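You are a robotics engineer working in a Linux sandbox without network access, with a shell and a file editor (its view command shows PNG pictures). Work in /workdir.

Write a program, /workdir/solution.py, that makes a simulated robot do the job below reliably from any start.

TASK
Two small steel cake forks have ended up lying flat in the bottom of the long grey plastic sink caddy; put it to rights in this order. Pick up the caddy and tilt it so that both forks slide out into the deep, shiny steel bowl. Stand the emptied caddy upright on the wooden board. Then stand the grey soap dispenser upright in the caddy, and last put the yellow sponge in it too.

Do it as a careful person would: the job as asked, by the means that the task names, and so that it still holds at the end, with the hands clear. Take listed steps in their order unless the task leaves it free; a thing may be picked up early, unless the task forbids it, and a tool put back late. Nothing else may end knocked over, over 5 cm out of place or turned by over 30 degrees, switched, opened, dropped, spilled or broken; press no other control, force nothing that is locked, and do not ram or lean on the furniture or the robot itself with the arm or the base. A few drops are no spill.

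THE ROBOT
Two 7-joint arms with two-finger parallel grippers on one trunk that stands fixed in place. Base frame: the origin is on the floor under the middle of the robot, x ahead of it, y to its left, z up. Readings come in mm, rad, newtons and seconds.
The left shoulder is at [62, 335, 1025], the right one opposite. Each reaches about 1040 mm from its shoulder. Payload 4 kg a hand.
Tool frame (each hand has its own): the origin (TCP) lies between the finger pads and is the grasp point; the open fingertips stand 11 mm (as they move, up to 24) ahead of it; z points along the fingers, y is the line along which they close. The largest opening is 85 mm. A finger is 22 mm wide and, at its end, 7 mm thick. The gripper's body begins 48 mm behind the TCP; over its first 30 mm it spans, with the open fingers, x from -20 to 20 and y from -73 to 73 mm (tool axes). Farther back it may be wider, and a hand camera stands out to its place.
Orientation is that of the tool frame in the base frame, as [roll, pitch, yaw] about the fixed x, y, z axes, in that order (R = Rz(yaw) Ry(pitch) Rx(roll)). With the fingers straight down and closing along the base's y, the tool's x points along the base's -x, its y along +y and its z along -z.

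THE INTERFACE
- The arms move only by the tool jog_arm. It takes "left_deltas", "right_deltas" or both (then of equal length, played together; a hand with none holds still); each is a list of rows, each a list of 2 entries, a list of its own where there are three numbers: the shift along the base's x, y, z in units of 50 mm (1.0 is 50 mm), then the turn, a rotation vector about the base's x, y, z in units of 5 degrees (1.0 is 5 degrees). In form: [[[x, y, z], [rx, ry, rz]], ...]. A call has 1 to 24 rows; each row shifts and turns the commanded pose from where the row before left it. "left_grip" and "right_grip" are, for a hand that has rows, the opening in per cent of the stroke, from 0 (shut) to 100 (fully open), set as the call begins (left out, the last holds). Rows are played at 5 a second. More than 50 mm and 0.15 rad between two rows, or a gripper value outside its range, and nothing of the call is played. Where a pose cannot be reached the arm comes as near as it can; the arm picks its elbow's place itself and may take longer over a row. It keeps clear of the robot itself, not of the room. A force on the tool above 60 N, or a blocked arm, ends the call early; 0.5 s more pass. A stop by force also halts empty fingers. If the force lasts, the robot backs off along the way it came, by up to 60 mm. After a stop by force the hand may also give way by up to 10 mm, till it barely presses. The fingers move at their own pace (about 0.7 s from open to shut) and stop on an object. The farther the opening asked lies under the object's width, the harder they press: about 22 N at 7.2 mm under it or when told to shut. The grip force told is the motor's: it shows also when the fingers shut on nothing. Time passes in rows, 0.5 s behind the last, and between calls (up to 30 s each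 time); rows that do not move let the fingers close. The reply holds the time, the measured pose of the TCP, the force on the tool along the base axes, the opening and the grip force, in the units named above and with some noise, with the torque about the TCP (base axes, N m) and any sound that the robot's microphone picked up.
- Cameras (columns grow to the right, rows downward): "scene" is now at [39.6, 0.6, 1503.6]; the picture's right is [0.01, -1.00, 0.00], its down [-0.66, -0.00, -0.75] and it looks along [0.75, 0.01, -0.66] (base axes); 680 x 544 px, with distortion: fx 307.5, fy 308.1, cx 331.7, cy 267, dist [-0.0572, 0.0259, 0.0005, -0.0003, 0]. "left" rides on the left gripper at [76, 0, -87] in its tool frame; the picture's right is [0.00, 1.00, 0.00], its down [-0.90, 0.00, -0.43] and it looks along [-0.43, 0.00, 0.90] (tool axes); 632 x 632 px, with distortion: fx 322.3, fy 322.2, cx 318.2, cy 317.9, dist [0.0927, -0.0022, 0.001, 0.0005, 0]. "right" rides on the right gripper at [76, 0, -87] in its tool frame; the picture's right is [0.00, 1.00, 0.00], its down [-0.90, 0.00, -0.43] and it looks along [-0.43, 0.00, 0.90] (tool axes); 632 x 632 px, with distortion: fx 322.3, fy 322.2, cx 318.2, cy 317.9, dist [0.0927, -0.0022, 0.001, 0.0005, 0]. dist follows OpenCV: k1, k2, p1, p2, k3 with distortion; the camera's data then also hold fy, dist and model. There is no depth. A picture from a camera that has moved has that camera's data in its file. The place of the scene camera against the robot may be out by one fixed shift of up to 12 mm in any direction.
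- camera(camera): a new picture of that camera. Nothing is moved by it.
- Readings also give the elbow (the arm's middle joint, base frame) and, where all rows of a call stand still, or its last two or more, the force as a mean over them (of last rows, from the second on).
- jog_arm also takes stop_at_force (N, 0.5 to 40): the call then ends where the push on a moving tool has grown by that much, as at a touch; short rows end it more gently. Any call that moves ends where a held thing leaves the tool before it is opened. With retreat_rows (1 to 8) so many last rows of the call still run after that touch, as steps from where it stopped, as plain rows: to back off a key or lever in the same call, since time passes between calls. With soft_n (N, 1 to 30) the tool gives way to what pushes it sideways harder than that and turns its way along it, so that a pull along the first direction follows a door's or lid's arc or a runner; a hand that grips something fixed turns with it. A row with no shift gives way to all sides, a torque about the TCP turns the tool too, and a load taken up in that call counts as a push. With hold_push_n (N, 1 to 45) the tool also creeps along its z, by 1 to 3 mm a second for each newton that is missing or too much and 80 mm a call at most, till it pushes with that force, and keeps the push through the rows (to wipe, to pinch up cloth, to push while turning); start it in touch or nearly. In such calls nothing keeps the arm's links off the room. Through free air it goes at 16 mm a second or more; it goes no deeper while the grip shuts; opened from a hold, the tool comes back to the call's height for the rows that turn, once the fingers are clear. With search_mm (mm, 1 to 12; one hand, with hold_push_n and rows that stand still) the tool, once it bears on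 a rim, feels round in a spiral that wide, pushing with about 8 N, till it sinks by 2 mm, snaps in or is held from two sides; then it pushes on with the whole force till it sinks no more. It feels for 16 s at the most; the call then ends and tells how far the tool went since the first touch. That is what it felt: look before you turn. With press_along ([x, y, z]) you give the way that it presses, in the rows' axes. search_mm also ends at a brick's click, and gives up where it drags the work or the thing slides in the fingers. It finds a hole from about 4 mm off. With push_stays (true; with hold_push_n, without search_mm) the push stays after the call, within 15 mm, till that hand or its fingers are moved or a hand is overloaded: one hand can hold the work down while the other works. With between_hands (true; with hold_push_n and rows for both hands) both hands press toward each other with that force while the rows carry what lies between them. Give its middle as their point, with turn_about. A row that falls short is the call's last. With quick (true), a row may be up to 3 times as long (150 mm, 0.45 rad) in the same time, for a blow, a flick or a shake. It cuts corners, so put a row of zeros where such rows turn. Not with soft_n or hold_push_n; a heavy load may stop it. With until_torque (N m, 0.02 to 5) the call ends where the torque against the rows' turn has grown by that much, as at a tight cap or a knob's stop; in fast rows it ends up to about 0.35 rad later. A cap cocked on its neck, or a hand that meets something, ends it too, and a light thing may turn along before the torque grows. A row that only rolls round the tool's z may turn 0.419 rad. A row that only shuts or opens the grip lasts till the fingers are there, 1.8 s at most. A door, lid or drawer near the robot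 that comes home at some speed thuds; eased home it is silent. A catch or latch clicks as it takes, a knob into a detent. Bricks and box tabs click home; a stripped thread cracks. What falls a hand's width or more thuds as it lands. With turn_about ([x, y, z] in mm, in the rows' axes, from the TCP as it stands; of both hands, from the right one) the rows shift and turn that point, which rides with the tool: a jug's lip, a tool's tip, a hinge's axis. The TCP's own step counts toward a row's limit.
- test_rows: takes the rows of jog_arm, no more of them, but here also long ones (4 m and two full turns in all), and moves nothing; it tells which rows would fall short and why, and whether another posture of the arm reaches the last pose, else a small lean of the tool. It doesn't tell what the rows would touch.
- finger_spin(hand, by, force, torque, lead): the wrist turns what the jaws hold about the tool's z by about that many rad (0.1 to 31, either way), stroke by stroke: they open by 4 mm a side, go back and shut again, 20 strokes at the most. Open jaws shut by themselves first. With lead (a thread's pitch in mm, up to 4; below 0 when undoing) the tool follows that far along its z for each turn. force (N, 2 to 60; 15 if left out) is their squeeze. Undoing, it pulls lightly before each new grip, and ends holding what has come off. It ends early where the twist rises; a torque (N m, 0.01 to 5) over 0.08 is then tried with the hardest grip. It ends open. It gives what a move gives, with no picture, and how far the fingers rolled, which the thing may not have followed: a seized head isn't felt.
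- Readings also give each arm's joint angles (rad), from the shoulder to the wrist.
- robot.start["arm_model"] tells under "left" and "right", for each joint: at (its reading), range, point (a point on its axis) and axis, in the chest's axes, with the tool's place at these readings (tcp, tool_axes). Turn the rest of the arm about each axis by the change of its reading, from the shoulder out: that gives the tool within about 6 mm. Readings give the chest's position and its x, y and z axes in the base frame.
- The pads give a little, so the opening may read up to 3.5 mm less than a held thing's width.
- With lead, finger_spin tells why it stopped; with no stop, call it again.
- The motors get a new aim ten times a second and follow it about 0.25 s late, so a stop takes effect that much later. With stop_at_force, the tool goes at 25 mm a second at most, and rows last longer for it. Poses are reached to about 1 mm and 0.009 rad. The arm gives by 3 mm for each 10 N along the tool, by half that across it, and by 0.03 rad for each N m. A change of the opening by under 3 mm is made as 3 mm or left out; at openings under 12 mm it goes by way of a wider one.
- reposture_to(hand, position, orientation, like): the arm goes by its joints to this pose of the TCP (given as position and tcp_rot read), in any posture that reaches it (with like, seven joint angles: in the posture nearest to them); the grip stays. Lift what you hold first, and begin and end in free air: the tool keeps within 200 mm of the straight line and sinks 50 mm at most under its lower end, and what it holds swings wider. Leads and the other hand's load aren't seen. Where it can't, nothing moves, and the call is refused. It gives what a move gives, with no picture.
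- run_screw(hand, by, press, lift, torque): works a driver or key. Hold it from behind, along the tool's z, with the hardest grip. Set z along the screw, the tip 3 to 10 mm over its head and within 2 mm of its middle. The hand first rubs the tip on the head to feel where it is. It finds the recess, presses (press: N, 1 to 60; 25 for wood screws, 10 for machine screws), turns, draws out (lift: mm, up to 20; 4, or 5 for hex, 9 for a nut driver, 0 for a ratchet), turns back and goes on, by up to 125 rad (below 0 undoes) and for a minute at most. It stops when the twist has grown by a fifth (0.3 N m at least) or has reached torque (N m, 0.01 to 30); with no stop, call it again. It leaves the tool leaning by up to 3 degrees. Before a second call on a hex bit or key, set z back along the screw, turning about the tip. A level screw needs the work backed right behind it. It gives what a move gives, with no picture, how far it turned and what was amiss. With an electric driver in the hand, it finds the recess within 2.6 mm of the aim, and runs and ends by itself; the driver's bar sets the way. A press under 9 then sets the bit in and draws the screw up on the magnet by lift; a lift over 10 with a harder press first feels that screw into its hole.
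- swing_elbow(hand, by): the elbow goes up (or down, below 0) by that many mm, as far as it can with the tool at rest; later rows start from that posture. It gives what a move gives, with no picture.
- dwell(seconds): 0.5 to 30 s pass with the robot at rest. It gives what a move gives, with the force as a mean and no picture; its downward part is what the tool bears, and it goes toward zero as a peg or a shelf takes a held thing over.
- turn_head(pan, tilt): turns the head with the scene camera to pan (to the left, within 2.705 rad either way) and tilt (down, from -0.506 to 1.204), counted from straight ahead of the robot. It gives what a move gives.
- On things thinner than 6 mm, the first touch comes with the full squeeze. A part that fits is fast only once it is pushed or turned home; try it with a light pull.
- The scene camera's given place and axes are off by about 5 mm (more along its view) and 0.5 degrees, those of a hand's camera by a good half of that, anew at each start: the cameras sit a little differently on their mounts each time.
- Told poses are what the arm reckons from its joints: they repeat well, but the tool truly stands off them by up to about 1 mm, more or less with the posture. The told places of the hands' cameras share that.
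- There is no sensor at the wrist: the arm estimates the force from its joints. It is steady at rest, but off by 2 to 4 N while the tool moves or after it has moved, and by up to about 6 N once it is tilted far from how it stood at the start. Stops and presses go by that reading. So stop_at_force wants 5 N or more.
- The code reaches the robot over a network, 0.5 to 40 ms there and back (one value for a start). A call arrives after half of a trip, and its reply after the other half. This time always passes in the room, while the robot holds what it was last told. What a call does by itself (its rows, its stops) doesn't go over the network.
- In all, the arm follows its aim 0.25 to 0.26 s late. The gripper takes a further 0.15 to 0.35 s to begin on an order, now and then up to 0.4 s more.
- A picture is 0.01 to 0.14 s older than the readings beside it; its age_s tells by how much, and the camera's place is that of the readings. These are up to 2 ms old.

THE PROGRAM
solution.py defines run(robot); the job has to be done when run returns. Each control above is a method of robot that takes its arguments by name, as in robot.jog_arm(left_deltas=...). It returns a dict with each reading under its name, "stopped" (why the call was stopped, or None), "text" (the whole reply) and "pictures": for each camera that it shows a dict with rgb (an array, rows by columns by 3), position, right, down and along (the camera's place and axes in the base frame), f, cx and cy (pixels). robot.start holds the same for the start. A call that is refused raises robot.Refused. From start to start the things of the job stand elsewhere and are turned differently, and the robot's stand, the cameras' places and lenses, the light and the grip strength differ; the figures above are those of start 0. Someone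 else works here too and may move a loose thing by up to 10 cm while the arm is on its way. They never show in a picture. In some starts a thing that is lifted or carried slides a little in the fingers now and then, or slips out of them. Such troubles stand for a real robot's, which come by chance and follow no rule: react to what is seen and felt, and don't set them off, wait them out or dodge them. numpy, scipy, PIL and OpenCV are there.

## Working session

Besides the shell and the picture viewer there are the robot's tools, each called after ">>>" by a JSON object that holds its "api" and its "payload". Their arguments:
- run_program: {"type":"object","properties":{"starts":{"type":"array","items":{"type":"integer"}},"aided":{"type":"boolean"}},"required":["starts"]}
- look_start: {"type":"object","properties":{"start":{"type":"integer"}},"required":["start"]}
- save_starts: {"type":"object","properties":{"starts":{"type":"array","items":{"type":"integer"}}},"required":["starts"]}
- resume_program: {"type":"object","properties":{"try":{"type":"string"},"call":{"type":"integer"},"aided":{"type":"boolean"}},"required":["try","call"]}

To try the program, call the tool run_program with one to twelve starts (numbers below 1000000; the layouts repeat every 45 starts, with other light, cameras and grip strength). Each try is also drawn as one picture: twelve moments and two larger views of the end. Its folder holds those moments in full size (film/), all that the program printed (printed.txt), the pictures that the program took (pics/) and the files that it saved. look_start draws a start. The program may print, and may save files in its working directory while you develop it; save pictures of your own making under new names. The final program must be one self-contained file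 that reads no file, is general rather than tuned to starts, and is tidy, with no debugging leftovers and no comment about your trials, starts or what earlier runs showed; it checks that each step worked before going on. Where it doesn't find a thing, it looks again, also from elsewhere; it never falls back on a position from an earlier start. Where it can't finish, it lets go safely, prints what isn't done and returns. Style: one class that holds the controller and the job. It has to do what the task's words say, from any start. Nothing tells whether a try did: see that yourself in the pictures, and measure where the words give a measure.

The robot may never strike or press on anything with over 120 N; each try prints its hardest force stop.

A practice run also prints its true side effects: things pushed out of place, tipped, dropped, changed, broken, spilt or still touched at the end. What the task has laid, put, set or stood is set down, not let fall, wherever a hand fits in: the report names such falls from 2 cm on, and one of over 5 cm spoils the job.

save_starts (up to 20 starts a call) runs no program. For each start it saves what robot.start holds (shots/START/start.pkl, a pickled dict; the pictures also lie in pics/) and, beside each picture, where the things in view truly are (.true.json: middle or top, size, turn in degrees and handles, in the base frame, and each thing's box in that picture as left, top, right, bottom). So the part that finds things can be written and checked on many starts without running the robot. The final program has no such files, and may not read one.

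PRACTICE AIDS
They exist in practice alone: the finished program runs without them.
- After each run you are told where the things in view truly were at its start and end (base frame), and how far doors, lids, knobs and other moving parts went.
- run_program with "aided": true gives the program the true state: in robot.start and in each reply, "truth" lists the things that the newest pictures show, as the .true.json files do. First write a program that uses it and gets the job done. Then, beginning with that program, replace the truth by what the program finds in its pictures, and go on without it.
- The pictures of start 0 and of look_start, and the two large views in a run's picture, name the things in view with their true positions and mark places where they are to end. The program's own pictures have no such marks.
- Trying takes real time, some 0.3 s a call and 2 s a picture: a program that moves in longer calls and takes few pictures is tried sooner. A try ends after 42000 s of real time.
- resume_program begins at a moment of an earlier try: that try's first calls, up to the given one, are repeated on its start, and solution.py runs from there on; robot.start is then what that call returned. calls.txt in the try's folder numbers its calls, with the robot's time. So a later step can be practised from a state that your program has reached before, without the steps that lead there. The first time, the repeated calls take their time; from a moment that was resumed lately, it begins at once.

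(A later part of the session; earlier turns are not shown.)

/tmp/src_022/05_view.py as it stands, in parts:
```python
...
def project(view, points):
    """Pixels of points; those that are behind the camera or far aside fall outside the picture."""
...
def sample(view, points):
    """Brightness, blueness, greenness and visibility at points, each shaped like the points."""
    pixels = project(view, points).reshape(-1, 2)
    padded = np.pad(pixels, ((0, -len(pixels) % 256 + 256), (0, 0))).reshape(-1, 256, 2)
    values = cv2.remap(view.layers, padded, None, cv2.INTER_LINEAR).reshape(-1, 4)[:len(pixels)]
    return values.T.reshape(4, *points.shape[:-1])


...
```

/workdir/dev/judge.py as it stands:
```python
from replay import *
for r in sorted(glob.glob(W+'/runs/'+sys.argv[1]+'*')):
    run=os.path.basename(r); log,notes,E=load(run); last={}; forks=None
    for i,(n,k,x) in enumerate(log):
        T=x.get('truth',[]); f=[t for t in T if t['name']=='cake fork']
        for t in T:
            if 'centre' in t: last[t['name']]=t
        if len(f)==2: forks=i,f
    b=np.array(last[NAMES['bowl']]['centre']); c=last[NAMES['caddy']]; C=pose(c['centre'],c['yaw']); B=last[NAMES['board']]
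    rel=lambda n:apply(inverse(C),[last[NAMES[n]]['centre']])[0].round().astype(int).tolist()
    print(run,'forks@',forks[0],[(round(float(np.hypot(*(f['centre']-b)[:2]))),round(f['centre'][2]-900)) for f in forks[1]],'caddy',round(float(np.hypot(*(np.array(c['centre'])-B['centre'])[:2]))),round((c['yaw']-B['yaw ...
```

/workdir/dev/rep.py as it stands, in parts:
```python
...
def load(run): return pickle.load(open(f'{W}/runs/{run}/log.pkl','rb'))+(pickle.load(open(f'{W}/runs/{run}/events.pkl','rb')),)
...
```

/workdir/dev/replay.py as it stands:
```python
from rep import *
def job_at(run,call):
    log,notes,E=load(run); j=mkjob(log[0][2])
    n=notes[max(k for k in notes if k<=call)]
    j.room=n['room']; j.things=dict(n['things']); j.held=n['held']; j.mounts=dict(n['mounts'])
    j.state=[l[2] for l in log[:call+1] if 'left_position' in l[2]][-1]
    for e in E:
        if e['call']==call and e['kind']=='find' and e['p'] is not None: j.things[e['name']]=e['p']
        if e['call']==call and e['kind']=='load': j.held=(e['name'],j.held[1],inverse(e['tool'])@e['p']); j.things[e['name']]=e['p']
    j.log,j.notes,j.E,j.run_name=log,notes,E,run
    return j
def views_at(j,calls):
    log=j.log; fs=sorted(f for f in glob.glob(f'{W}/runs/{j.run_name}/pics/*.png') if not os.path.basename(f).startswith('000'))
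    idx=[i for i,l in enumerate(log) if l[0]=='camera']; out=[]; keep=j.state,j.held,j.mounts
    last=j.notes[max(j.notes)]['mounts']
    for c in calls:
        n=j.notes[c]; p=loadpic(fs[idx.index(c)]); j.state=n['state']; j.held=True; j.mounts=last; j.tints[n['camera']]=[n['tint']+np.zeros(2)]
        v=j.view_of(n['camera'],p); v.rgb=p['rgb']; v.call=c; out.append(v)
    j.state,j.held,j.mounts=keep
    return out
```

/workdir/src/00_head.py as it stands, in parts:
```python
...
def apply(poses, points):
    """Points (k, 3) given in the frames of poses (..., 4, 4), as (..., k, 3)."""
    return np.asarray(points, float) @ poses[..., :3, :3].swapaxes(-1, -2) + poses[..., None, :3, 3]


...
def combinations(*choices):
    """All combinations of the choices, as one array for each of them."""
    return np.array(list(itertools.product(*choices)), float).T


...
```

>>> {"api": "run_program", "payload": {"starts": [115,116,117,118,119,120,121,122,123,124], "aided": true}}

```text
start 115: the program ran to its end; ended at 256 s after 156 calls; force stops 0; side effects: none; picture: runs/022_start115/film.png
truly, at the start (base frame, mm): sink caddy middle [532.0, -506.0, 927.0], turned -12.0 degrees; small steel mixing bowl middle [477.0, -337.0, 956.0], turned 172.0 degrees; cake fork middle [535.0, -492.0, 907.0], turned -12.0 degrees; cake fork middle [529.0, -520.0, 907.0], turned -12.0 degrees; sandwich board middle [245.0, -626.0, 906.0], turned 165.0 degrees; washing-up liquid dispenser middle [663.0, -354.0, 962.0], turned -162.0 degrees; sink caddy top [532.0, -506.0, 906.0], turned -12.0 degrees; dish sponge middle [400.0, -720.0, 915.0]; hob spark button middle [505.0, 375.0, 964.0], slid to -0.0 (shut 0.0, open 3.0); front left hob knob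 middle [585.0, 375.0, 970.0], turned to 0.0 degrees (shut 0.0, open 160.0); back left hob knob middle [670.0, 375.0, 970.0], turned to 0.0 degrees (shut 0.0, open 160.0); blue dish cloth middle [524.0, 217.0, 916.0], its own corners [[437.0, 247.0, 901.0], [485.0, 147.0, 902.0], [604.0, 129.0, 901.0], [564.0, 329.0, 924.0]], 51% lying open; steel soup pot lid middle [605.0, 555.0, 1089.0], turned -90.0 degrees; steel soup pot middle [605.0, 555.0, 1027.0], turned -90.0 degrees; front right hob knob middle [755.0, 375.0, 970.0], turned to 0.0 degrees (shut 0.0, open 160.0); back right hob knob middle [840.0, 375.0, 970.0], turned to 0.0 degrees (shut 0.0, open 160.0)
truly, at the end (base frame, mm): sink caddy middle [247.0, -625.0, 939.0], turned -15.0 degrees; small steel mixing bowl middle [477.0, -337.0, 956.0], turned 172.0 degrees; cake fork middle [475.0, -323.0, 952.0], turned 99.0 degrees; cake fork middle [463.0, -316.0, 958.0], turned 150.0 degrees; sandwich board middle [245.0, -626.0, 906.0], turned 165.0 degrees; washing-up liquid dispenser middle [195.0, -611.0, 980.0], turned 165.0 degrees; sink caddy top [247.0, -625.0, 918.0], turned -15.0 degrees; dish sponge middle [286.0, -634.0, 933.0]; soap pump middle [199.0, -596.0, 1072.0], slid to -0.0 (shut 0.0, open 14.0); hob spark button middle [505.0, 375.0, 964.0], slid to -0.0 (shut 0.0, open 3.0); front left hob knob middle [585.0, 375.0, 970.0], turned to 0.0 degrees (shut 0.0, open 160.0); steel soup pot lid middle [605.0, 555.0, 1089.0], turned -90.0 degrees; steel soup pot middle [605.0, 555.0, 1027.0], turned -90.0 degrees; blue dish cloth middle [524.0, 217.0, 916.0], its own corners [[437.0, 247.0, 901.0], [485.0, 147.0, 902.0], [604.0, 129.0, 901.0], [564.0, 329.0, 924.0]], 51% lying open; back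 left hob knob middle [670.0, 375.0, 970.0], turned to 0.0 degrees (shut 0.0, open 160.0)
truly, parts that move: hob spark button slides from 0 (shut) to 3 (open) mm: -0 at the start, -0 to -0 on the way, -0 at the end; front left hob knob turns from 0 (shut) to 160 (open) degrees: 0 at the start, 0 to 0 on the way, 0 at the end; back left hob knob turns from 0 (shut) to 160 (open) degrees: 0 at the start, 0 to 0 on the way, 0 at the end; front right hob knob turns from 0 (shut) to 160 (open) degrees: 0 at the start, 0 to 0 on the way, 0 at the end; back right hob knob turns from 0 (shut) to 160 (open) degrees: 0 at the start, 0 to 0 on the way, 0 at the end; soap pump slides from 0 (shut) to 14 (open) mm: -0 at the start, -0 to -0 on the way, -0 at the end; tap spout turns from -35 (shut) to 50 (open) degrees: 0 at the start, 0 to 0 on the way, 0 at the end; kitchen tap lever turns from 0 (shut) to 48 (open) degrees: -0 at the start, -0 to -0 on the way, -0 at the end

start 116: the program ran to its end; ended at 296 s after 164 calls; force stops 0; side effects: none; picture: runs/022_start116/film.png
truly, at the start (base frame, mm): sink caddy middle [785.0, -58.0, 927.0], turned -129.0 degrees; small steel mixing bowl middle [682.0, 73.0, 956.0], turned 155.0 degrees; cake fork middle [796.0, -67.0, 907.0], turned -129.0 degrees; sandwich board middle [563.0, -287.0, 906.0], turned -135.0 degrees; washing-up liquid dispenser middle [936.0, 413.0, 962.0], turned -48.0 degrees; sink caddy top [785.0, -58.0, 906.0], turned -129.0 degrees; dish sponge middle [827.0, -191.0, 915.0]
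truly, at the end (base frame, mm): sink caddy middle [561.0, -289.0, 939.0], turned -135.0 degrees; small steel mixing bowl middle [682.0, 73.0, 956.0], turned 155.0 degrees; cake fork middle [655.0, 81.0, 960.0], turned 12.0 degrees; cake fork middle [694.0, 46.0, 957.0], turned 73.0 degrees; sandwich board middle [563.0, -287.0, 906.0], turned -135.0 degrees; washing-up liquid dispenser middle [523.0, -329.0, 980.0], turned -115.0 degrees; sink caddy top [561.0, -289.0, 918.0], turned -135.0 degrees; dish sponge middle [584.0, -268.0, 933.0]; soap pump middle [510.0, -323.0, 1072.0], slid to -0.0 (shut 0.0, open 14.0); blue dish cloth middle [252.0, 559.0, 916.0], its own corners [[170.0, 519.0, 901.0], [274.0, 482.0, 902.0], [372.0, 554.0, 901.0], [201.0, 667.0, 924.0]], 51% lying open; water glass middle [580.0, -453.0, 963.0], turned -20.0 degrees; black patterned coffee cup middle [377.0, -641.0, 931.0], turned -26.0 degrees; tap spout middle [675.0, 533.0, 1117.0], turned to 0.0 degrees (shut -35.0, open 50.0); glass water jug middle [572.0, -580.0, 1008.0], turned -155.0 degrees; black patterned coffee saucer middle [370.0, -638.0, 908.0], turned -45.0 degrees
truly, parts that move: tap spout turns from -35 (shut) to 50 (open) degrees: 0 at the start, 0 to 0 on the way, 0 at the end; kitchen tap lever turns from 0 (shut) to 48 (open) degrees: -0 at the start, -0 to -0 on the way, -0 at the end; soap pump slides from 0 (shut) to 14 (open) mm: -0 at the start, -0 to -0 on the way, -0 at the end; corner drawer slides from 0 (shut) to 379 (open) mm: 0 at the start, 0 to 0 on the way, 0 at the end; plate wall cupboard door turns from 0 (shut) to 92 (open) degrees: 0 at the start, 0 to 0 on the way, 0 at the end

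start 117: the program ran to its end; ended at 297 s after 163 calls; force stops 0; side effects: none; picture: runs/022_start117/film.png
truly, at the start (base frame, mm): sink caddy middle [837.0, -70.0, 927.0], turned 137.0 degrees; small steel mixing bowl middle [635.0, 95.0, 956.0], turned 121.0 degrees; cake fork middle [827.0, -80.0, 907.0], turned 137.0 degrees; cake fork middle [846.0, -60.0, 907.0], turned 137.0 degrees; sandwich board middle [663.0, -245.0, 906.0], turned 74.0 degrees; washing-up liquid dispenser middle [731.0, 201.0, 962.0], turned 130.0 degrees; sink caddy top [837.0, -70.0, 906.0], turned 137.0 degrees; dish sponge middle [827.0, -191.0, 915.0]
truly, at the end (base frame, mm): sink caddy middle [663.0, -244.0, 939.0], turned 75.0 degrees; small steel mixing bowl middle [635.0, 95.0, 956.0], turned 121.0 degrees; cake fork middle [597.0, 75.0, 964.0], turned 0.0 degrees; cake fork middle [630.0, 106.0, 951.0], turned -58.0 degrees; sandwich board middle [663.0, -245.0, 906.0], turned 74.0 degrees; washing-up liquid dispenser middle [649.0, -300.0, 980.0], turned 122.0 degrees; sink caddy top [663.0, -244.0, 918.0], turned 75.0 degrees; dish sponge middle [669.0, -215.0, 933.0]; blue dish cloth middle [252.0, 559.0, 916.0], its own corners [[170.0, 519.0, 901.0], [274.0, 482.0, 902.0], [372.0, 554.0, 901.0], [201.0, 667.0, 924.0]], 51% lying open; soap pump middle [662.0, -292.0, 1072.0], slid to -0.0 (shut 0.0, open 14.0); water glass middle [580.0, -453.0, 963.0], turned -20.0 degrees; black patterned coffee cup middle [377.0, -641.0, 931.0], turned -26.0 degrees; tap spout middle [675.0, 533.0, 1117.0], turned to 0.0 degrees (shut -35.0, open 50.0); glass water jug middle [572.0, -580.0, 1008.0], turned -155.0 degrees; black patterned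 coffee saucer middle [370.0, -638.0, 908.0], turned -45.0 degrees
truly, parts that move: soap pump slides from 0 (shut) to 14 (open) mm: -0 at the start, -0 to -0 on the way, -0 at the end; tap spout turns from -35 (shut) to 50 (open) degrees: 0 at the start, 0 to 0 on the way, 0 at the end; kitchen tap lever turns from 0 (shut) to 48 (open) degrees: -0 at the start, -0 to -0 on the way, -0 at the end; corner drawer slides from 0 (shut) to 379 (open) mm: 0 at the start, 0 to 0 on the way, 0 at the end

start 118: the program ran to its end; ended at 304 s after 164 calls; force stops 0; side effects: none; picture: runs/022_start118/film.png
truly, at the start (base frame, mm): sink caddy middle [784.0, 9.0, 927.0], turned 43.0 degrees; small steel mixing bowl middle [709.0, 140.0, 956.0], turned -45.0 degrees; cake fork middle [775.0, 20.0, 907.0], turned 43.0 degrees; cake fork middle [794.0, -1.0, 907.0], turned 43.0 degrees; sandwich board middle [631.0, -206.0, 906.0], turned -36.0 degrees; washing-up liquid dispenser middle [891.0, 419.0, 963.0], turned 171.0 degrees; sink caddy top [784.0, 9.0, 906.0], turned 43.0 degrees; dish sponge middle [827.0, -191.0, 915.0]
truly, at the end (base frame, mm): sink caddy middle [631.0, -204.0, 939.0], turned -36.0 degrees; small steel mixing bowl middle [708.0, 140.0, 956.0], turned -44.0 degrees; cake fork middle [673.0, 129.0, 961.0], turned 158.0 degrees; cake fork middle [702.0, 161.0, 953.0], turned 139.0 degrees; sandwich board middle [631.0, -206.0, 906.0], turned -36.0 degrees; washing-up liquid dispenser middle [584.0, -169.0, 980.0], turned 137.0 degrees; sink caddy top [631.0, -204.0, 918.0], turned -36.0 degrees; dish sponge middle [655.0, -219.0, 933.0]; blue dish cloth middle [252.0, 559.0, 916.0], its own corners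 [[170.0, 519.0, 901.0], [274.0, 482.0, 902.0], [372.0, 554.0, 901.0], [201.0, 667.0, 924.0]], 51% lying open; soap pump middle [595.0, -158.0, 1072.0], slid to -0.0 (shut 0.0, open 14.0); water glass middle [580.0, -453.0, 963.0], turned -20.0 degrees; black patterned coffee cup middle [377.0, -641.0, 931.0], turned -26.0 degrees; tap spout middle [675.0, 533.0, 1117.0], turned to 0.0 degrees (shut -35.0, open 50.0); glass water jug middle [572.0, -580.0, 1008.0], turned -155.0 degrees; black patterned coffee saucer middle [370.0, -638.0, 908.0], turned -45.0 degrees
truly, parts that move: tap spout turns from -35 (shut) to 50 (open) degrees: 0 at the start, 0 to 0 on the way, 0 at the end; kitchen tap lever turns from 0 (shut) to 48 (open) degrees: -0 at the start, -0 to -0 on the way, -0 at the end; soap pump slides from 0 (shut) to 14 (open) mm: -0 at the start, -0 to -0 on the way, -0 at the end; corner drawer slides from 0 (shut) to 379 (open) mm: 0 at the start, 0 to 0 on the way, 0 at the end

start 119: the program ran to its end; ended at 256 s after 156 calls; force stops 0; side effects: none; picture: runs/022_start119/film.png
truly, at the start (base frame, mm): sink caddy middle [585.0, -605.0, 927.0], turned 18.0 degrees; small steel mixing bowl middle [540.0, -403.0, 956.0], turned -13.0 degrees; cake fork middle [589.0, -619.0, 907.0], turned 18.0 degrees; sandwich board middle [337.0, -638.0, 906.0], turned 86.0 degrees; washing-up liquid dispenser middle [944.0, -270.0, 962.0], turned 96.0 degrees; dish sponge middle [450.0, -720.0, 915.0]; hob spark button middle [555.0, 375.0, 964.0], slid to -0.0 (shut 0.0, open 3.0); front left hob knob middle [635.0, 375.0, 970.0], turned to 0.0 degrees (shut 0.0, open 160.0); blue dish cloth middle [574.0, 217.0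, 916.0], its own corners [[487.0, 247.0, 901.0], [535.0, 147.0, 902.0], [654.0, 129.0, 901.0], [614.0, 329.0, 924.0]], 51% lying open; steel soup pot lid middle [655.0, 555.0, 1089.0], turned -90.0 degrees; steel soup pot middle [655.0, 555.0, 1027.0], turned -90.0 degrees; back left hob knob middle [720.0, 375.0, 970.0], turned to 0.0 degrees (shut 0.0, open 160.0)
truly, at the end (base frame, mm): sink caddy middle [336.0, -637.0, 939.0], turned -94.0 degrees; small steel mixing bowl middle [540.0, -403.0, 956.0], turned -13.0 degrees; cake fork middle [509.0, -437.0, 970.0], turned -122.0 degrees; cake fork middle [507.0, -417.0, 961.0], turned -121.0 degrees; sandwich board middle [337.0, -638.0, 906.0], turned 86.0 degrees; washing-up liquid dispenser middle [339.0, -584.0, 980.0], turned 84.0 degrees; sink caddy top [336.0, -637.0, 918.0], turned -94.0 degrees; dish sponge middle [333.0, -673.0, 933.0]; soap pump middle [354.0, -585.0, 1072.0], slid to -0.0 (shut 0.0, open 14.0); front left hob knob middle [635.0, 375.0, 970.0], turned to 0.0 degrees (shut 0.0, open 160.0); blue dish cloth middle [574.0, 217.0, 916.0], its own corners [[487.0, 247.0, 901.0], [535.0, 147.0, 902.0], [654.0, 129.0, 901.0], [614.0, 329.0, 924.0]], 51% lying open; steel soup pot middle [655.0, 555.0, 1027.0], turned -90.0 degrees; back left hob knob middle [720.0, 375.0, 970.0], turned to 0.0 degrees (shut 0.0, open 160.0)
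truly, parts that move: hob spark button slides from 0 (shut) to 3 (open) mm: -0 at the start, -0 to -0 on the way, -0 at the end; front left hob knob turns from 0 (shut) to 160 (open) degrees: 0 at the start, 0 to 0 on the way, 0 at the end; back left hob knob turns from 0 (shut) to 160 (open) degrees: 0 at the start, 0 to 0 on the way, 0 at the end; tap spout turns from -35 (shut) to 50 (open) degrees: 0 at the start, 0 to 0 on the way, 0 at the end; soap pump slides from 0 (shut) to 14 (open) mm: -0 at the start, -0 to -0 on the way, -0 at the end; kitchen tap lever turns from 0 (shut) to 48 (open) degrees: -0 at the start, -0 to -0 on the way, -0 at the end; corner drawer slides from 0 (shut) to 379 (open) mm: 0 at the start, 0 to 0 on the way, 0 at the end

start 120: the program ran to its end; ended at 342 s after 209 calls; force stops 0; side effects: none; picture: runs/022_start120/film.png
truly, at the start (base frame, mm): sink caddy middle [574.0, -608.0, 927.0], turned -3.0 degrees; small steel mixing bowl middle [586.0, -395.0, 956.0], turned 7.0 degrees; cake fork middle [575.0, -594.0, 907.0], turned -3.0 degrees; cake fork middle [573.0, -622.0, 907.0], turned -3.0 degrees; sandwich board middle [272.0, -643.0, 906.0], turned 165.0 degrees; washing-up liquid dispenser middle [722.0, -408.0, 962.0], turned 0.0 degrees; dish sponge middle [450.0, -720.0, 915.0]; hob spark button middle [555.0, 375.0, 964.0], slid to -0.0 (shut 0.0, open 3.0); front left hob knob middle [635.0, 375.0, 970.0], turned to 0.0 degrees (shut 0.0, open 160.0); blue dish cloth middle [574.0, 217.0, 916.0], its own corners [[487.0, 247.0, 901.0], [535.0, 147.0, 902.0], [654.0, 129.0, 901.0], [614.0, 329.0, 924.0]], 51% lying open; steel soup pot lid middle [655.0, 555.0, 1089.0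], turned -90.0 degrees; steel soup pot middle [655.0, 555.0, 1027.0], turned -90.0 degrees; back left hob knob middle [720.0, 375.0, 970.0], turned to 0.0 degrees (shut 0.0, open 160.0)
truly, at the end (base frame, mm): sink caddy middle [282.0, -643.0, 939.0], turned -15.0 degrees; small steel mixing bowl middle [587.0, -395.0, 956.0], turned 5.0 degrees; cake fork middle [570.0, -387.0, 952.0], turned 177.0 degrees; cake fork middle [586.0, -380.0, 954.0], turned 115.0 degrees; sandwich board middle [272.0, -643.0, 906.0], turned 165.0 degrees; washing-up liquid dispenser middle [229.0, -626.0, 980.0], turned -80.0 degrees; sink caddy top [282.0, -643.0, 918.0], turned -15.0 degrees; dish sponge middle [309.0, -650.0, 933.0]; soap pump middle [214.0, -629.0, 1072.0], slid to -0.0 (shut 0.0, open 14.0); front left hob knob middle [635.0, 375.0, 970.0], turned to 0.0 degrees (shut 0.0, open 160.0); blue dish cloth middle [574.0, 217.0, 916.0], its own corners [[487.0, 247.0, 901.0], [535.0, 147.0, 902.0], [654.0, 129.0, 901.0], [614.0, 329.0, 924.0]], 51% lying open; steel soup pot middle [655.0, 555.0, 1027.0], turned -90.0 degrees; back left hob knob middle [720.0, 375.0, 970.0], turned to 0.0 degrees (shut 0.0, open 160.0)
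truly, parts that move: hob spark button slides from 0 (shut) to 3 (open) mm: -0 at the start, -0 to -0 on the way, -0 at the end; front left hob knob turns from 0 (shut) to 160 (open) degrees: 0 at the start, 0 to 0 on the way, 0 at the end; back left hob knob turns from 0 (shut) to 160 (open) degrees: 0 at the start, 0 to 0 on the way, 0 at the end; soap pump slides from 0 (shut) to 14 (open) mm: -0 at the start, -0 to -0 on the way, -0 at the end; tap spout turns from -35 (shut) to 50 (open) degrees: 0 at the start, 0 to 0 on the way, 0 at the end; kitchen tap lever turns from 0 (shut) to 48 (open) degrees: -0 at the start, -0 to -0 on the way, -0 at the end; glass wall cupboard door turns from 0 (shut) to 92 (open) degrees: 0 at the start, 0 to 0 on the way, 0 at the end; corner drawer slides from 0 (shut) to 379 (open) mm: 0 at the start, 0 to 0 on the way, 0 at the end
Trying again: the caddy slid in the fingers.

start 121: the program ran to its end; ended at 856 s after 498 calls; force stops 0; side effects: none; picture: runs/022_start121/film.png
truly, at the start (base frame, mm): sink caddy middle [477.0, -637.0, 927.0], turned -84.0 degrees; small steel mixing bowl middle [468.0, -363.0, 956.0], turned -93.0 degrees; cake fork middle [491.0, -636.0, 907.0], turned -84.0 degrees; cake fork middle [463.0, -639.0, 907.0], turned -84.0 degrees; sandwich board middle [291.0, -566.0, 906.0], turned -93.0 degrees; washing-up liquid dispenser middle [887.0, -337.0, 963.0], turned -150.0 degrees; sink caddy top [477.0, -637.0, 906.0], turned -84.0 degrees; dish sponge middle [350.0, -720.0, 915.0]; hob spark button middle [455.0, 375.0, 964.0], slid to -0.0 (shut 0.0, open 3.0); front left hob knob middle [535.0, 375.0, 970.0], turned to 0.0 degrees (shut 0.0, open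 160.0); blue dish cloth middle [474.0, 217.0, 916.0], its own corners [[387.0, 247.0, 901.0], [435.0, 147.0, 902.0], [554.0, 129.0, 901.0], [514.0, 329.0, 924.0]], 51% lying open; steel soup pot lid middle [555.0, 555.0, 1089.0], turned -90.0 degrees; back left hob knob middle [620.0, 375.0, 970.0], turned to 0.0 degrees (shut 0.0, open 160.0); steel soup pot middle [555.0, 555.0, 1027.0], turned -90.0 degrees; front right hob knob middle [705.0, 375.0, 970.0], turned to 0.0 degrees (shut 0.0, open 160.0); hob drawer middle [576.0, 379.0, 764.0], slid to 0.0 (shut 0.0, open 379.0)
truly, at the end (base frame, mm): sink caddy middle [291.0, -563.0, 939.0], turned -109.0 degrees; small steel mixing bowl middle [468.0, -363.0, 956.0], turned -93.0 degrees; cake fork middle [430.0, -351.0, 965.0], turned -149.0 degrees; cake fork middle [461.0, -345.0, 952.0], turned 89.0 degrees; sandwich board middle [291.0, -566.0, 906.0], turned -93.0 degrees; washing-up liquid dispenser middle [309.0, -513.0, 980.0], turned 167.0 degrees; sink caddy top [291.0, -563.0, 918.0], turned -109.0 degrees; dish sponge middle [283.0, -588.0, 933.0]; soap pump middle [313.0, -498.0, 1072.0], slid to -0.0 (shut 0.0, open 14.0); hob spark button middle [455.0, 375.0, 964.0], slid to -0.0 (shut 0.0, open 3.0); steel soup pot lid middle [555.0, 555.0, 1089.0], turned -90.0 degrees; steel soup pot middle [555.0, 555.0, 1027.0], turned -90.0 degrees; back left hob knob middle [620.0, 375.0, 970.0], turned to 0.0 degrees (shut 0.0, open 160.0); blue dish cloth middle [474.0, 217.0, 916.0], its own corners [[387.0, 247.0, 901.0], [435.0, 147.0, 902.0], [554.0, 129.0, 901.0], [514.0, 329.0, 924.0]], 51% lying open; front right hob knob middle [705.0, 375.0, 970.0], turned to 0.0 degrees (shut 0.0, open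 160.0)
truly, parts that move: hob spark button slides from 0 (shut) to 3 (open) mm: -0 at the start, -0 to -0 on the way, -0 at the end; front left hob knob turns from 0 (shut) to 160 (open) degrees: 0 at the start, 0 to 0 on the way, 0 at the end; back left hob knob turns from 0 (shut) to 160 (open) degrees: 0 at the start, 0 to 0 on the way, 0 at the end; front right hob knob turns from 0 (shut) to 160 (open) degrees: 0 at the start, 0 to 0 on the way, 0 at the end; hob drawer slides from 0 (shut) to 379 (open) mm: 0 at the start, 0 to 0 on the way, 0 at the end; tap spout turns from -35 (shut) to 50 (open) degrees: 0 at the start, 0 to 0 on the way, 0 at the end; soap pump slides from 0 (shut) to 14 (open) mm: -0 at the start, -0 to -0 on the way, -0 at the end; kitchen tap lever turns from 0 (shut) to 48 (open) degrees: -0 at the start, -0 to -0 on the way, -0 at the end
Trying again: the dispenser is no longer there.
STOPPED 127 jog_arm stopped in row 8 (right hand): the held thing left the tool; the comma
Trying again: the dispenser slipped out.
STOPPED 248 jog_arm stopped in row 5 (right hand): the held thing left the tool; the comma
Trying again: the dispenser slipped out.
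STOPPED 275 jog_arm stopped in row 5 (right hand): the held thing left the tool; the comma
Trying again: the dispenser slipped out.
Trying again: cannot set the dispenser down.

start 122: the program ran to its end; ended at 281 s after 161 calls; force stops 0; side effects: none; picture: runs/022_start122/film.png
truly, at the start (base frame, mm): sink caddy middle [386.0, -634.0, 927.0], turned -12.0 degrees; small steel mixing bowl middle [344.0, -473.0, 956.0], turned -8.0 degrees; cake fork middle [389.0, -620.0, 907.0], turned -12.0 degrees; cake fork middle [383.0, -648.0, 907.0], turned -12.0 degrees; sandwich board middle [102.0, -617.0, 906.0], turned 29.0 degrees; washing-up liquid dispenser middle [779.0, -394.0, 962.0], turned 14.0 degrees; sink caddy top [386.0, -634.0, 906.0], turned -12.0 degrees; dish sponge middle [250.0, -720.0, 915.0]; hob spark button middle [355.0, 375.0, 964.0], slid to -0.0 (shut 0.0, open 3.0); front left hob knob middle [435.0, 375.0, 970.0], turned to 0.0 degrees (shut 0.0, open 160.0); back left hob knob middle [520.0, 375.0, 970.0], turned to 0.0 degrees (shut 0.0, open 160.0); steel soup pot lid middle [455.0, 555.0, 1089.0], turned -90.0 degrees; blue dish cloth middle [374.0, 217.0, 916.0], its own corners [[287.0, 247.0, 901.0], [335.0, 147.0, 902.0], [454.0, 129.0, 901.0], [414.0, 329.0, 924.0]], 51% lying open; steel soup pot middle [455.0, 555.0, 1027.0], turned -90.0 degrees; front right hob knob middle [605.0, 375.0, 970.0], turned to 0.0 degrees (shut 0.0, open 160.0); back right hob knob middle [690.0, 375.0, 970.0], turned to 0.0 degrees (shut 0.0, open 160.0)
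truly, at the end (base frame, mm): sink caddy middle [103.0, -619.0, 939.0], turned -2.0 degrees; small steel mixing bowl middle [344.0, -473.0, 956.0], turned -8.0 degrees; cake fork middle [354.0, -465.0, 952.0], turned 30.0 degrees; cake fork middle [346.0, -448.0, 956.0], turned 126.0 degrees; sandwich board middle [102.0, -617.0, 906.0], turned 29.0 degrees; washing-up liquid dispenser middle [48.0, -618.0, 980.0], turned -131.0 degrees; sink caddy top [103.0, -619.0, 918.0], turned -2.0 degrees; dish sponge middle [130.0, -619.0, 933.0]; steel soup pot lid middle [455.0, 555.0, 1089.0], turned -90.0 degrees; front left hob knob middle [435.0, 375.0, 970.0], turned to 0.0 degrees (shut 0.0, open 160.0); hob spark button middle [355.0, 375.0, 964.0], slid to -0.0 (shut 0.0, open 3.0); back left hob knob middle [520.0, 375.0, 970.0], turned to 0.0 degrees (shut 0.0, open 160.0); steel soup pot middle [455.0, 555.0, 1027.0], turned -90.0 degrees; serving spoon middle [580.0, -521.0, 1005.0], turned 119.0 degrees; blue dish cloth middle [374.0, 217.0, 916.0], its own corners [[287.0, 247.0, 901.0], [335.0, 147.0, 902.0], [454.0, 129.0, 901.0], [414.0, 329.0, 924.0]], 51% lying open; serving spoon middle [602.0, -556.0, 1003.0], turned -82.0 degrees
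truly, parts that move: hob spark button slides from 0 (shut) to 3 (open) mm: -0 at the start, -0 to -0 on the way, -0 at the end; front left hob knob turns from 0 (shut) to 160 (open) degrees: 0 at the start, 0 to 0 on the way, 0 at the end; back left hob knob turns from 0 (shut) to 160 (open) degrees: 0 at the start, 0 to 0 on the way, 0 at the end; front right hob knob turns from 0 (shut) to 160 (open) degrees: 0 at the start, 0 to 0 on the way, 0 at the end; back right hob knob turns from 0 (shut) to 160 (open) degrees: 0 at the start, 0 to 0 on the way, 0 at the end; glass wall cupboard door turns from 0 (shut) to 92 (open) degrees: 0 at the start, 0 to 0 on the way, 0 at the end; tap spout turns from -35 (shut) to 50 (open) degrees: 0 at the start, 0 to 0 on the way, 0 at the end; kitchen tap lever turns from 0 (shut) to 48 (open) degrees: -0 at the start, -0 to -0 on the way, -0 at the end

start 123: the program ran to its end; ended at 310 s after 172 calls; force stops 0; side effects: none; picture: runs/022_start123/film.png
truly, at the start (base frame, mm): sink caddy middle [840.0, -27.0, 927.0], turned 99.0 degrees; small steel mixing bowl middle [709.0, 140.0, 956.0], turned -45.0 degrees; cake fork middle [854.0, -25.0, 907.0], turned 99.0 degrees; sandwich board middle [625.0, -250.0, 906.0], turned 172.0 degrees; washing-up liquid dispenser middle [858.0, 400.0, 963.0], turned -56.0 degrees; sink caddy top [840.0, -27.0, 906.0], turned 99.0 degrees; dish sponge middle [827.0, -191.0, 915.0]
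truly, at the end (base frame, mm): sink caddy middle [633.0, -250.0, 939.0], turned -10.0 degrees; small steel mixing bowl middle [709.0, 140.0, 956.0], turned -45.0 degrees; cake fork middle [668.0, 166.0, 966.0], turned 141.0 degrees; cake fork middle [695.0, 152.0, 952.0], turned 118.0 degrees; sandwich board middle [625.0, -250.0, 906.0], turned 172.0 degrees; washing-up liquid dispenser middle [578.0, -240.0, 980.0], turned -70.0 degrees; dish sponge middle [669.0, -257.0, 933.0]; soap pump middle [564.0, -245.0, 1072.0], slid to -0.0 (shut 0.0, open 14.0); blue dish cloth middle [252.0, 559.0, 916.0], its own corners [[170.0, 519.0, 901.0], [274.0, 482.0, 902.0], [372.0, 554.0, 901.0], [201.0, 667.0, 924.0]], 51% lying open; water glass middle [580.0, -453.0, 963.0], turned -20.0 degrees; black patterned coffee cup middle [377.0, -641.0, 931.0], turned -26.0 degrees; tap spout middle [675.0, 533.0, 1117.0], turned to 0.0 degrees (shut -35.0, open 50.0); glass water jug middle [572.0, -580.0, 1008.0], turned -155.0 degrees; black patterned coffee saucer middle [370.0, -638.0, 908.0], turned -45.0 degrees; hob spark button middle [127.0, 658.0, 964.0], slid to -0.0 (shut 0.0, open 3.0)
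truly, parts that move: tap spout turns from -35 (shut) to 50 (open) degrees: 0 at the start, 0 to 0 on the way, 0 at the end; hob spark button slides from 0 (shut) to 3 (open) mm: -0 at the start, -0 to -0 on the way, -0 at the end; soap pump slides from 0 (shut) to 14 (open) mm: -0 at the start, -0 to -0 on the way, -0 at the end; kitchen tap lever turns from 0 (shut) to 48 (open) degrees: -0 at the start, -0 to -0 on the way, -0 at the end; front left hob knob turns from 0 (shut) to 160 (open) degrees: 0 at the start, 0 to 0 on the way, 0 at the end; back left hob knob turns from 0 (shut) to 160 (open) degrees: 0 at the start, 0 to 0 on the way, 0 at the end; corner drawer slides from 0 (shut) to 379 (open) mm: 0 at the start, 0 to 0 on the way, 0 at the end; plate wall cupboard door turns from 0 (shut) to 92 (open) degrees: 0 at the start, 0 to 0 on the way, 0 at the end

start 124: the program ran to its end; ended at 375 s after 230 calls; force stops 0; side effects: none; picture: runs/022_start124/film.png
truly, at the start (base frame, mm): sink caddy middle [347.0, -560.0, 927.0], turned 169.0 degrees; small steel mixing bowl middle [375.0, -377.0, 956.0], turned -77.0 degrees; cake fork middle [344.0, -574.0, 907.0], turned 169.0 degrees; cake fork middle [350.0, -546.0, 907.0], turned 169.0 degrees; sandwich board middle [60.0, -662.0, 906.0], turned -175.0 degrees; washing-up liquid dispenser middle [763.0, -304.0, 963.0], turned 6.0 degrees; sink caddy top [347.0, -560.0, 906.0], turned 169.0 degrees; dish sponge middle [250.0, -720.0, 915.0]; hob spark button middle [355.0, 375.0, 964.0], slid to -0.0 (shut 0.0, open 3.0); front left hob knob middle [435.0, 375.0, 970.0], turned to 0.0 degrees (shut 0.0, open 160.0); back left hob knob middle [520.0, 375.0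, 970.0], turned to 0.0 degrees (shut 0.0, open 160.0); steel soup pot lid middle [455.0, 555.0, 1089.0], turned -90.0 degrees; blue dish cloth middle [374.0, 217.0, 916.0], its own corners [[287.0, 247.0, 901.0], [335.0, 147.0, 902.0], [454.0, 129.0, 901.0], [414.0, 329.0, 924.0]], 51% lying open; steel soup pot middle [455.0, 555.0, 1027.0], turned -90.0 degrees; front right hob knob middle [605.0, 375.0, 970.0], turned to 0.0 degrees (shut 0.0, open 160.0); back right hob knob middle [690.0, 375.0, 970.0], turned to 0.0 degrees (shut 0.0, open 160.0)
truly, at the end (base frame, mm): sink caddy middle [57.0, -666.0, 939.0], turned 5.0 degrees; small steel mixing bowl middle [375.0, -377.0, 956.0], turned -77.0 degrees; cake fork middle [387.0, -392.0, 955.0], turned 162.0 degrees; cake fork middle [390.0, -394.0, 955.0], turned 163.0 degrees; sandwich board middle [60.0, -662.0, 906.0], turned -175.0 degrees; washing-up liquid dispenser middle [-4.0, -675.0, 980.0], turned -35.0 degrees; sink caddy top [57.0, -666.0, 918.0], turned 5.0 degrees; dish sponge middle [97.0, -663.0, 933.0]; steel soup pot lid middle [455.0, 555.0, 1089.0], turned -90.0 degrees; front left hob knob middle [435.0, 375.0, 970.0], turned to 0.0 degrees (shut 0.0, open 160.0); hob spark button middle [355.0, 375.0, 964.0], slid to -0.0 (shut 0.0, open 3.0); back left hob knob middle [520.0, 375.0, 970.0], turned to 0.0 degrees (shut 0.0, open 160.0); steel soup pot middle [455.0, 555.0, 1027.0], turned -90.0 degrees; serving spoon middle [575.0, -542.0, 1008.0], turned 138.0 degrees; front right hob knob middle [605.0, 375.0, 970.0], turned to 0.0 degrees (shut 0.0, open 160.0); blue dish cloth middle [374.0, 217.0, 916.0], its own corners [[287.0, 247.0, 901.0], [335.0, 147.0, 902.0], [454.0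, 129.0, 901.0], [414.0, 329.0, 924.0]], 51% lying open
truly, parts that move: hob spark button slides from 0 (shut) to 3 (open) mm: -0 at the start, -0 to -0 on the way, -0 at the end; front left hob knob turns from 0 (shut) to 160 (open) degrees: 0 at the start, 0 to 0 on the way, 0 at the end; back left hob knob turns from 0 (shut) to 160 (open) degrees: 0 at the start, 0 to 0 on the way, 0 at the end; front right hob knob turns from 0 (shut) to 160 (open) degrees: 0 at the start, 0 to 0 on the way, 0 at the end; back right hob knob turns from 0 (shut) to 160 (open) degrees: 0 at the start, 0 to 0 on the way, 0 at the end; tap spout turns from -35 (shut) to 50 (open) degrees: 0 at the start, 0 to 0 on the way, 0 at the end; soap pump slides from 0 (shut) to 14 (open) mm: -0 at the start, -0 to -0 on the way, -0 at the end; kitchen tap lever turns from 0 (shut) to 48 (open) degrees: -0 at the start, -0 to -0 on the way, -0 at the end
Trying again: no way to the bowl.
STOPPED 130 jog_arm stopped in row 6 (right hand): the held thing left the tool; the comma
Trying again: the dispenser slipped out.
```

```bash
cd /workdir/dev; export OMP_NUM_THREADS=1; python judge.py 022; cat > t_bw2.py <<'E'
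from replay import *
tiles=[[],[]]
for r in sorted(glob.glob(W+'/runs/022*')):
    run=os.path.basename(r); log,notes,E=load(run); j=job_at(run,max(notes)); s=run
    for e in [e for e in E if e['kind']=='bowl'][:2]:
        v=views_at(j,e['views'])[0]; b=[x for x in E if x['kind']=='find' and x['name']=='bowl' and x['call']<=e['call'] and x['p'] is not None][-1]['p']
        m=combinations(range(-72,73),range(-72,73),(111,)).T; br,_,_,sh=sample(v,apply(b,m)).reshape(4,145,145); ins=(sh>.99)&(np.hypot(*m.T[:2]).reshape(145,145)<66)
        s+=f" | {e['poured']} n={e['n']} "+str([int((ins&(abs(br-ndimage.median_filter(br,k))>t)).sum()) for k in (7,15) for t in (.12,.2,.3)])
        g=apply(b,combinations(np.linspace(-80,80,200),np.linspace(-80,80,200),(111,)).T); tiles[e['poured']].append(cv2.remap(v.rgb,project(v,g).reshape(200,200,2),None,cv2.INTER_CUBIC))
    print(s)
cv2.imwrite(W+'/pics/z.png',np.vstack([np.hstack(t[k:k+5]) for k in (0,5) for t in tiles])[...,::-1])
E
python t_bw2.py
```

```text
022_start115 forks@ 156 [(14, 52), (25, 58)] caddy 2 0 0 disp [-54, 0, 41] 0 sponge [40, 1, -6]
022_start116 forks@ 164 [(28, 60), (30, 57)] caddy 3 0 0 disp [55, 1, 41] 0 sponge [-31, 1, -6]
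022_start117 forks@ 163 [(43, 64), (12, 51)] caddy 1 1 0 disp [-58, -1, 41] 0 sponge [30, 2, -6]
022_start118 forks@ 164 [(37, 61), (22, 53)] caddy 2 0 0 disp [-59, 1, 41] 0 sponge [28, 2, -6]
022_start119 forks@ 156 [(46, 70), (36, 61)] caddy 1 0 0 disp [-53, -1, 41] 0 sponge [36, 0, -6]
022_start120 forks@ 209 [(19, 52), (15, 54)] caddy 10 0 0 disp [-56, 3, 41] 0 sponge [28, 0, -6]
022_start121 forks@ 498 [(40, 65), (19, 52)] caddy 3 -16 0 disp [-53, 1, 41] 0 sponge [26, 1, -6]
022_start122 forks@ 161 [(13, 52), (25, 56)] caddy 2 -31 0 disp [-55, -1, 41] 0 sponge [27, 1, -6]
022_start123 forks@ 172 [(49, 66), (18, 52)] caddy 8 -2 0 disp [-56, 0, 41] 0 sponge [37, -1, -6]
022_start124 forks@ 230 [(19, 55), (23, 55)] caddy 5 0 0 disp [-62, -4, 41] 0 sponge [40, 0, -6]
022_start115 | False n=86 [150, 15, 0, 1237, 259, 21] | True n=1030 [1158, 742, 446, 3480, 1710, 808]
022_start116 | False n=194 [265, 58, 19, 1638, 541, 127] | True n=809 [810, 292, 93, 2962, 1468, 669]
022_start117 | False n=134 [200, 18, 1, 1357, 430, 58] | True n=533 [616, 265, 99, 2083, 900, 382]
022_start118 | False n=232 [379, 69, 17, 1975, 600, 125] | True n=679 [900, 372, 178, 2743, 1047, 398]
022_start119 | False n=209 [308, 25, 1, 1810, 539, 146] | True n=735 [823, 409, 233, 2493, 1212, 623]
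022_start120 | False n=177 [217, 22, 0, 1325, 416, 133] | True n=1030 [1134, 651, 411, 2750, 1411, 704]
022_start121 | False n=97 [216, 24, 1, 1088, 194, 35] | True n=735 [840, 434, 300, 2249, 1118, 485]
022_start122 | False n=195 [277, 45, 9, 1767, 711, 191] | True n=1601 [1614, 886, 513, 4241, 2407, 1407]
022_start123 | False n=204 [303, 64, 12, 1741, 570, 126] | True n=541 [737, 325, 178, 2256, 886, 332]
022_start124 | False n=443 [552, 99, 10, 2505, 1207, 431] | True n=1010 [908, 373, 160, 3200, 1770, 959]
```

View /workdir/pics/z.png

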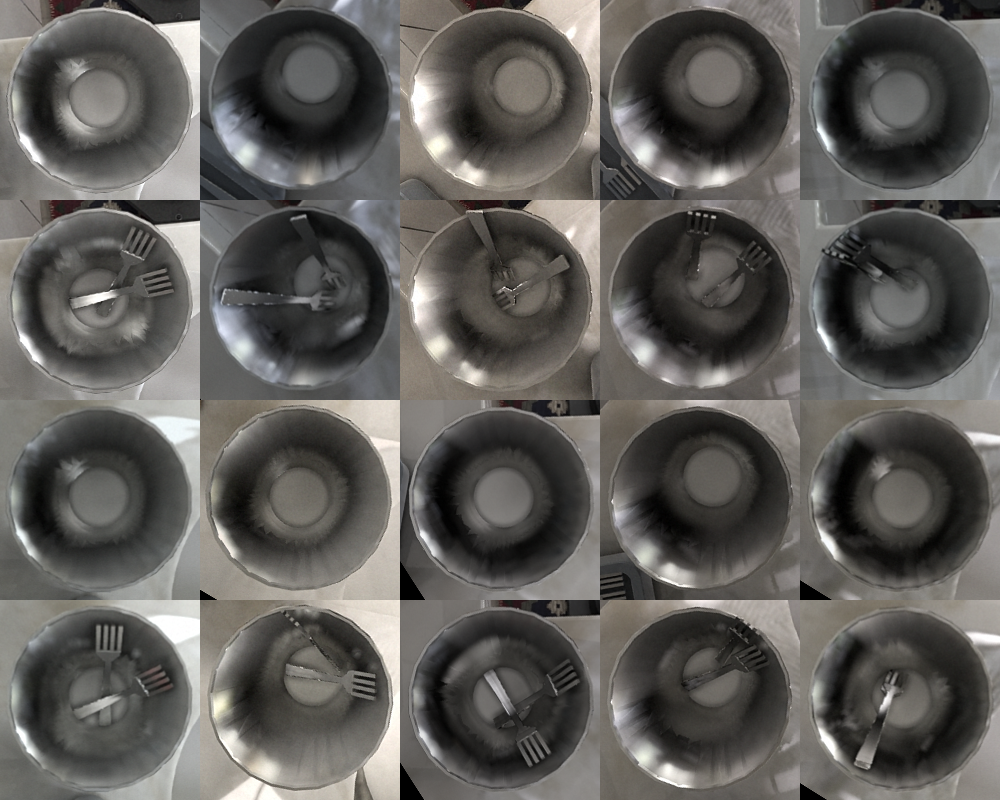

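```bash
cd /workdir; ls; cat build.sh; wc -l src/*; grep -n "dbg" src/*
```

```text
build.sh
dev
pics
runs
shots
solution.py
src
start0
#!/bin/sh
cd /workdir/src
case $1 in
aided) cat 00_head.py 10_ctl.py 20_plan.py 30_aided.py 40_job.py 91_devtail.py ;;
dev) cat 00_head.py 05_view.py 10_ctl.py 20_plan.py 30_see.py 40_job.py 91_devtail.py ;;
test) cat 00_head.py 05_view.py 10_ctl.py 20_plan.py 30_see.py 40_job.py 91_devtail.py 92_mishaps.py ;;
final) cat 00_head.py 05_view.py 10_ctl.py 20_plan.py 30_see.py 40_job.py 90_tail.py ;;
esac > ../solution.py
  348 src/00_head.py
  261 src/05_view.py
  158 src/10_ctl.py
  360 src/20_plan.py
   34 src/30_aided.py
  172 src/30_see.py
  394 src/40_job.py
    3 src/90_tail.py
   40 src/91_devtail.py
   12 src/92_mishaps.py
 1782 total
src/30_see.py:117:        self.dbg = np.array(places), scores
src/30_see.py:151:        self.dbg = places, good, seen
src/30_see.py:163:        self.dbg = (shown & (ridges > 0.25) & (blue < 0.1)).sum()
src/30_see.py:171:        self.dbg = (inside & (np.abs(bright - ndimage.median_filter(bright, 11)) > 0.2)).sum()
src/91_devtail.py:24:        s.dbg=None; p=super().find(name,views,prior); s.ev('find',name=name,views=[v.call for v in views],prior=prior,p=p,dbg=s.dbg,things=dict(s.things)); return p
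src/91_devtail.py:26:        s.dbg=None; g=super().measure_load(views); t=s.tool(s.held[1]); s.ev('load',name=s.held[0],views=[v.call for v in views],prior=t@s.held[2],p=t@g,tool=t,dbg=s.dbg,w=s.opening(s.held[1])); return g
src/91_devtail.py:28:        r=super().caddy_shows_forks(view); s.ev('forks',views=[view.call],p=s.things['caddy'],n=s.dbg); return r
src/91_devtail.py:30:        r=super().bowl_shows_forks(view); s.ev('bowl',views=[view.call],n=s.dbg,poured=s.poured); return r
```

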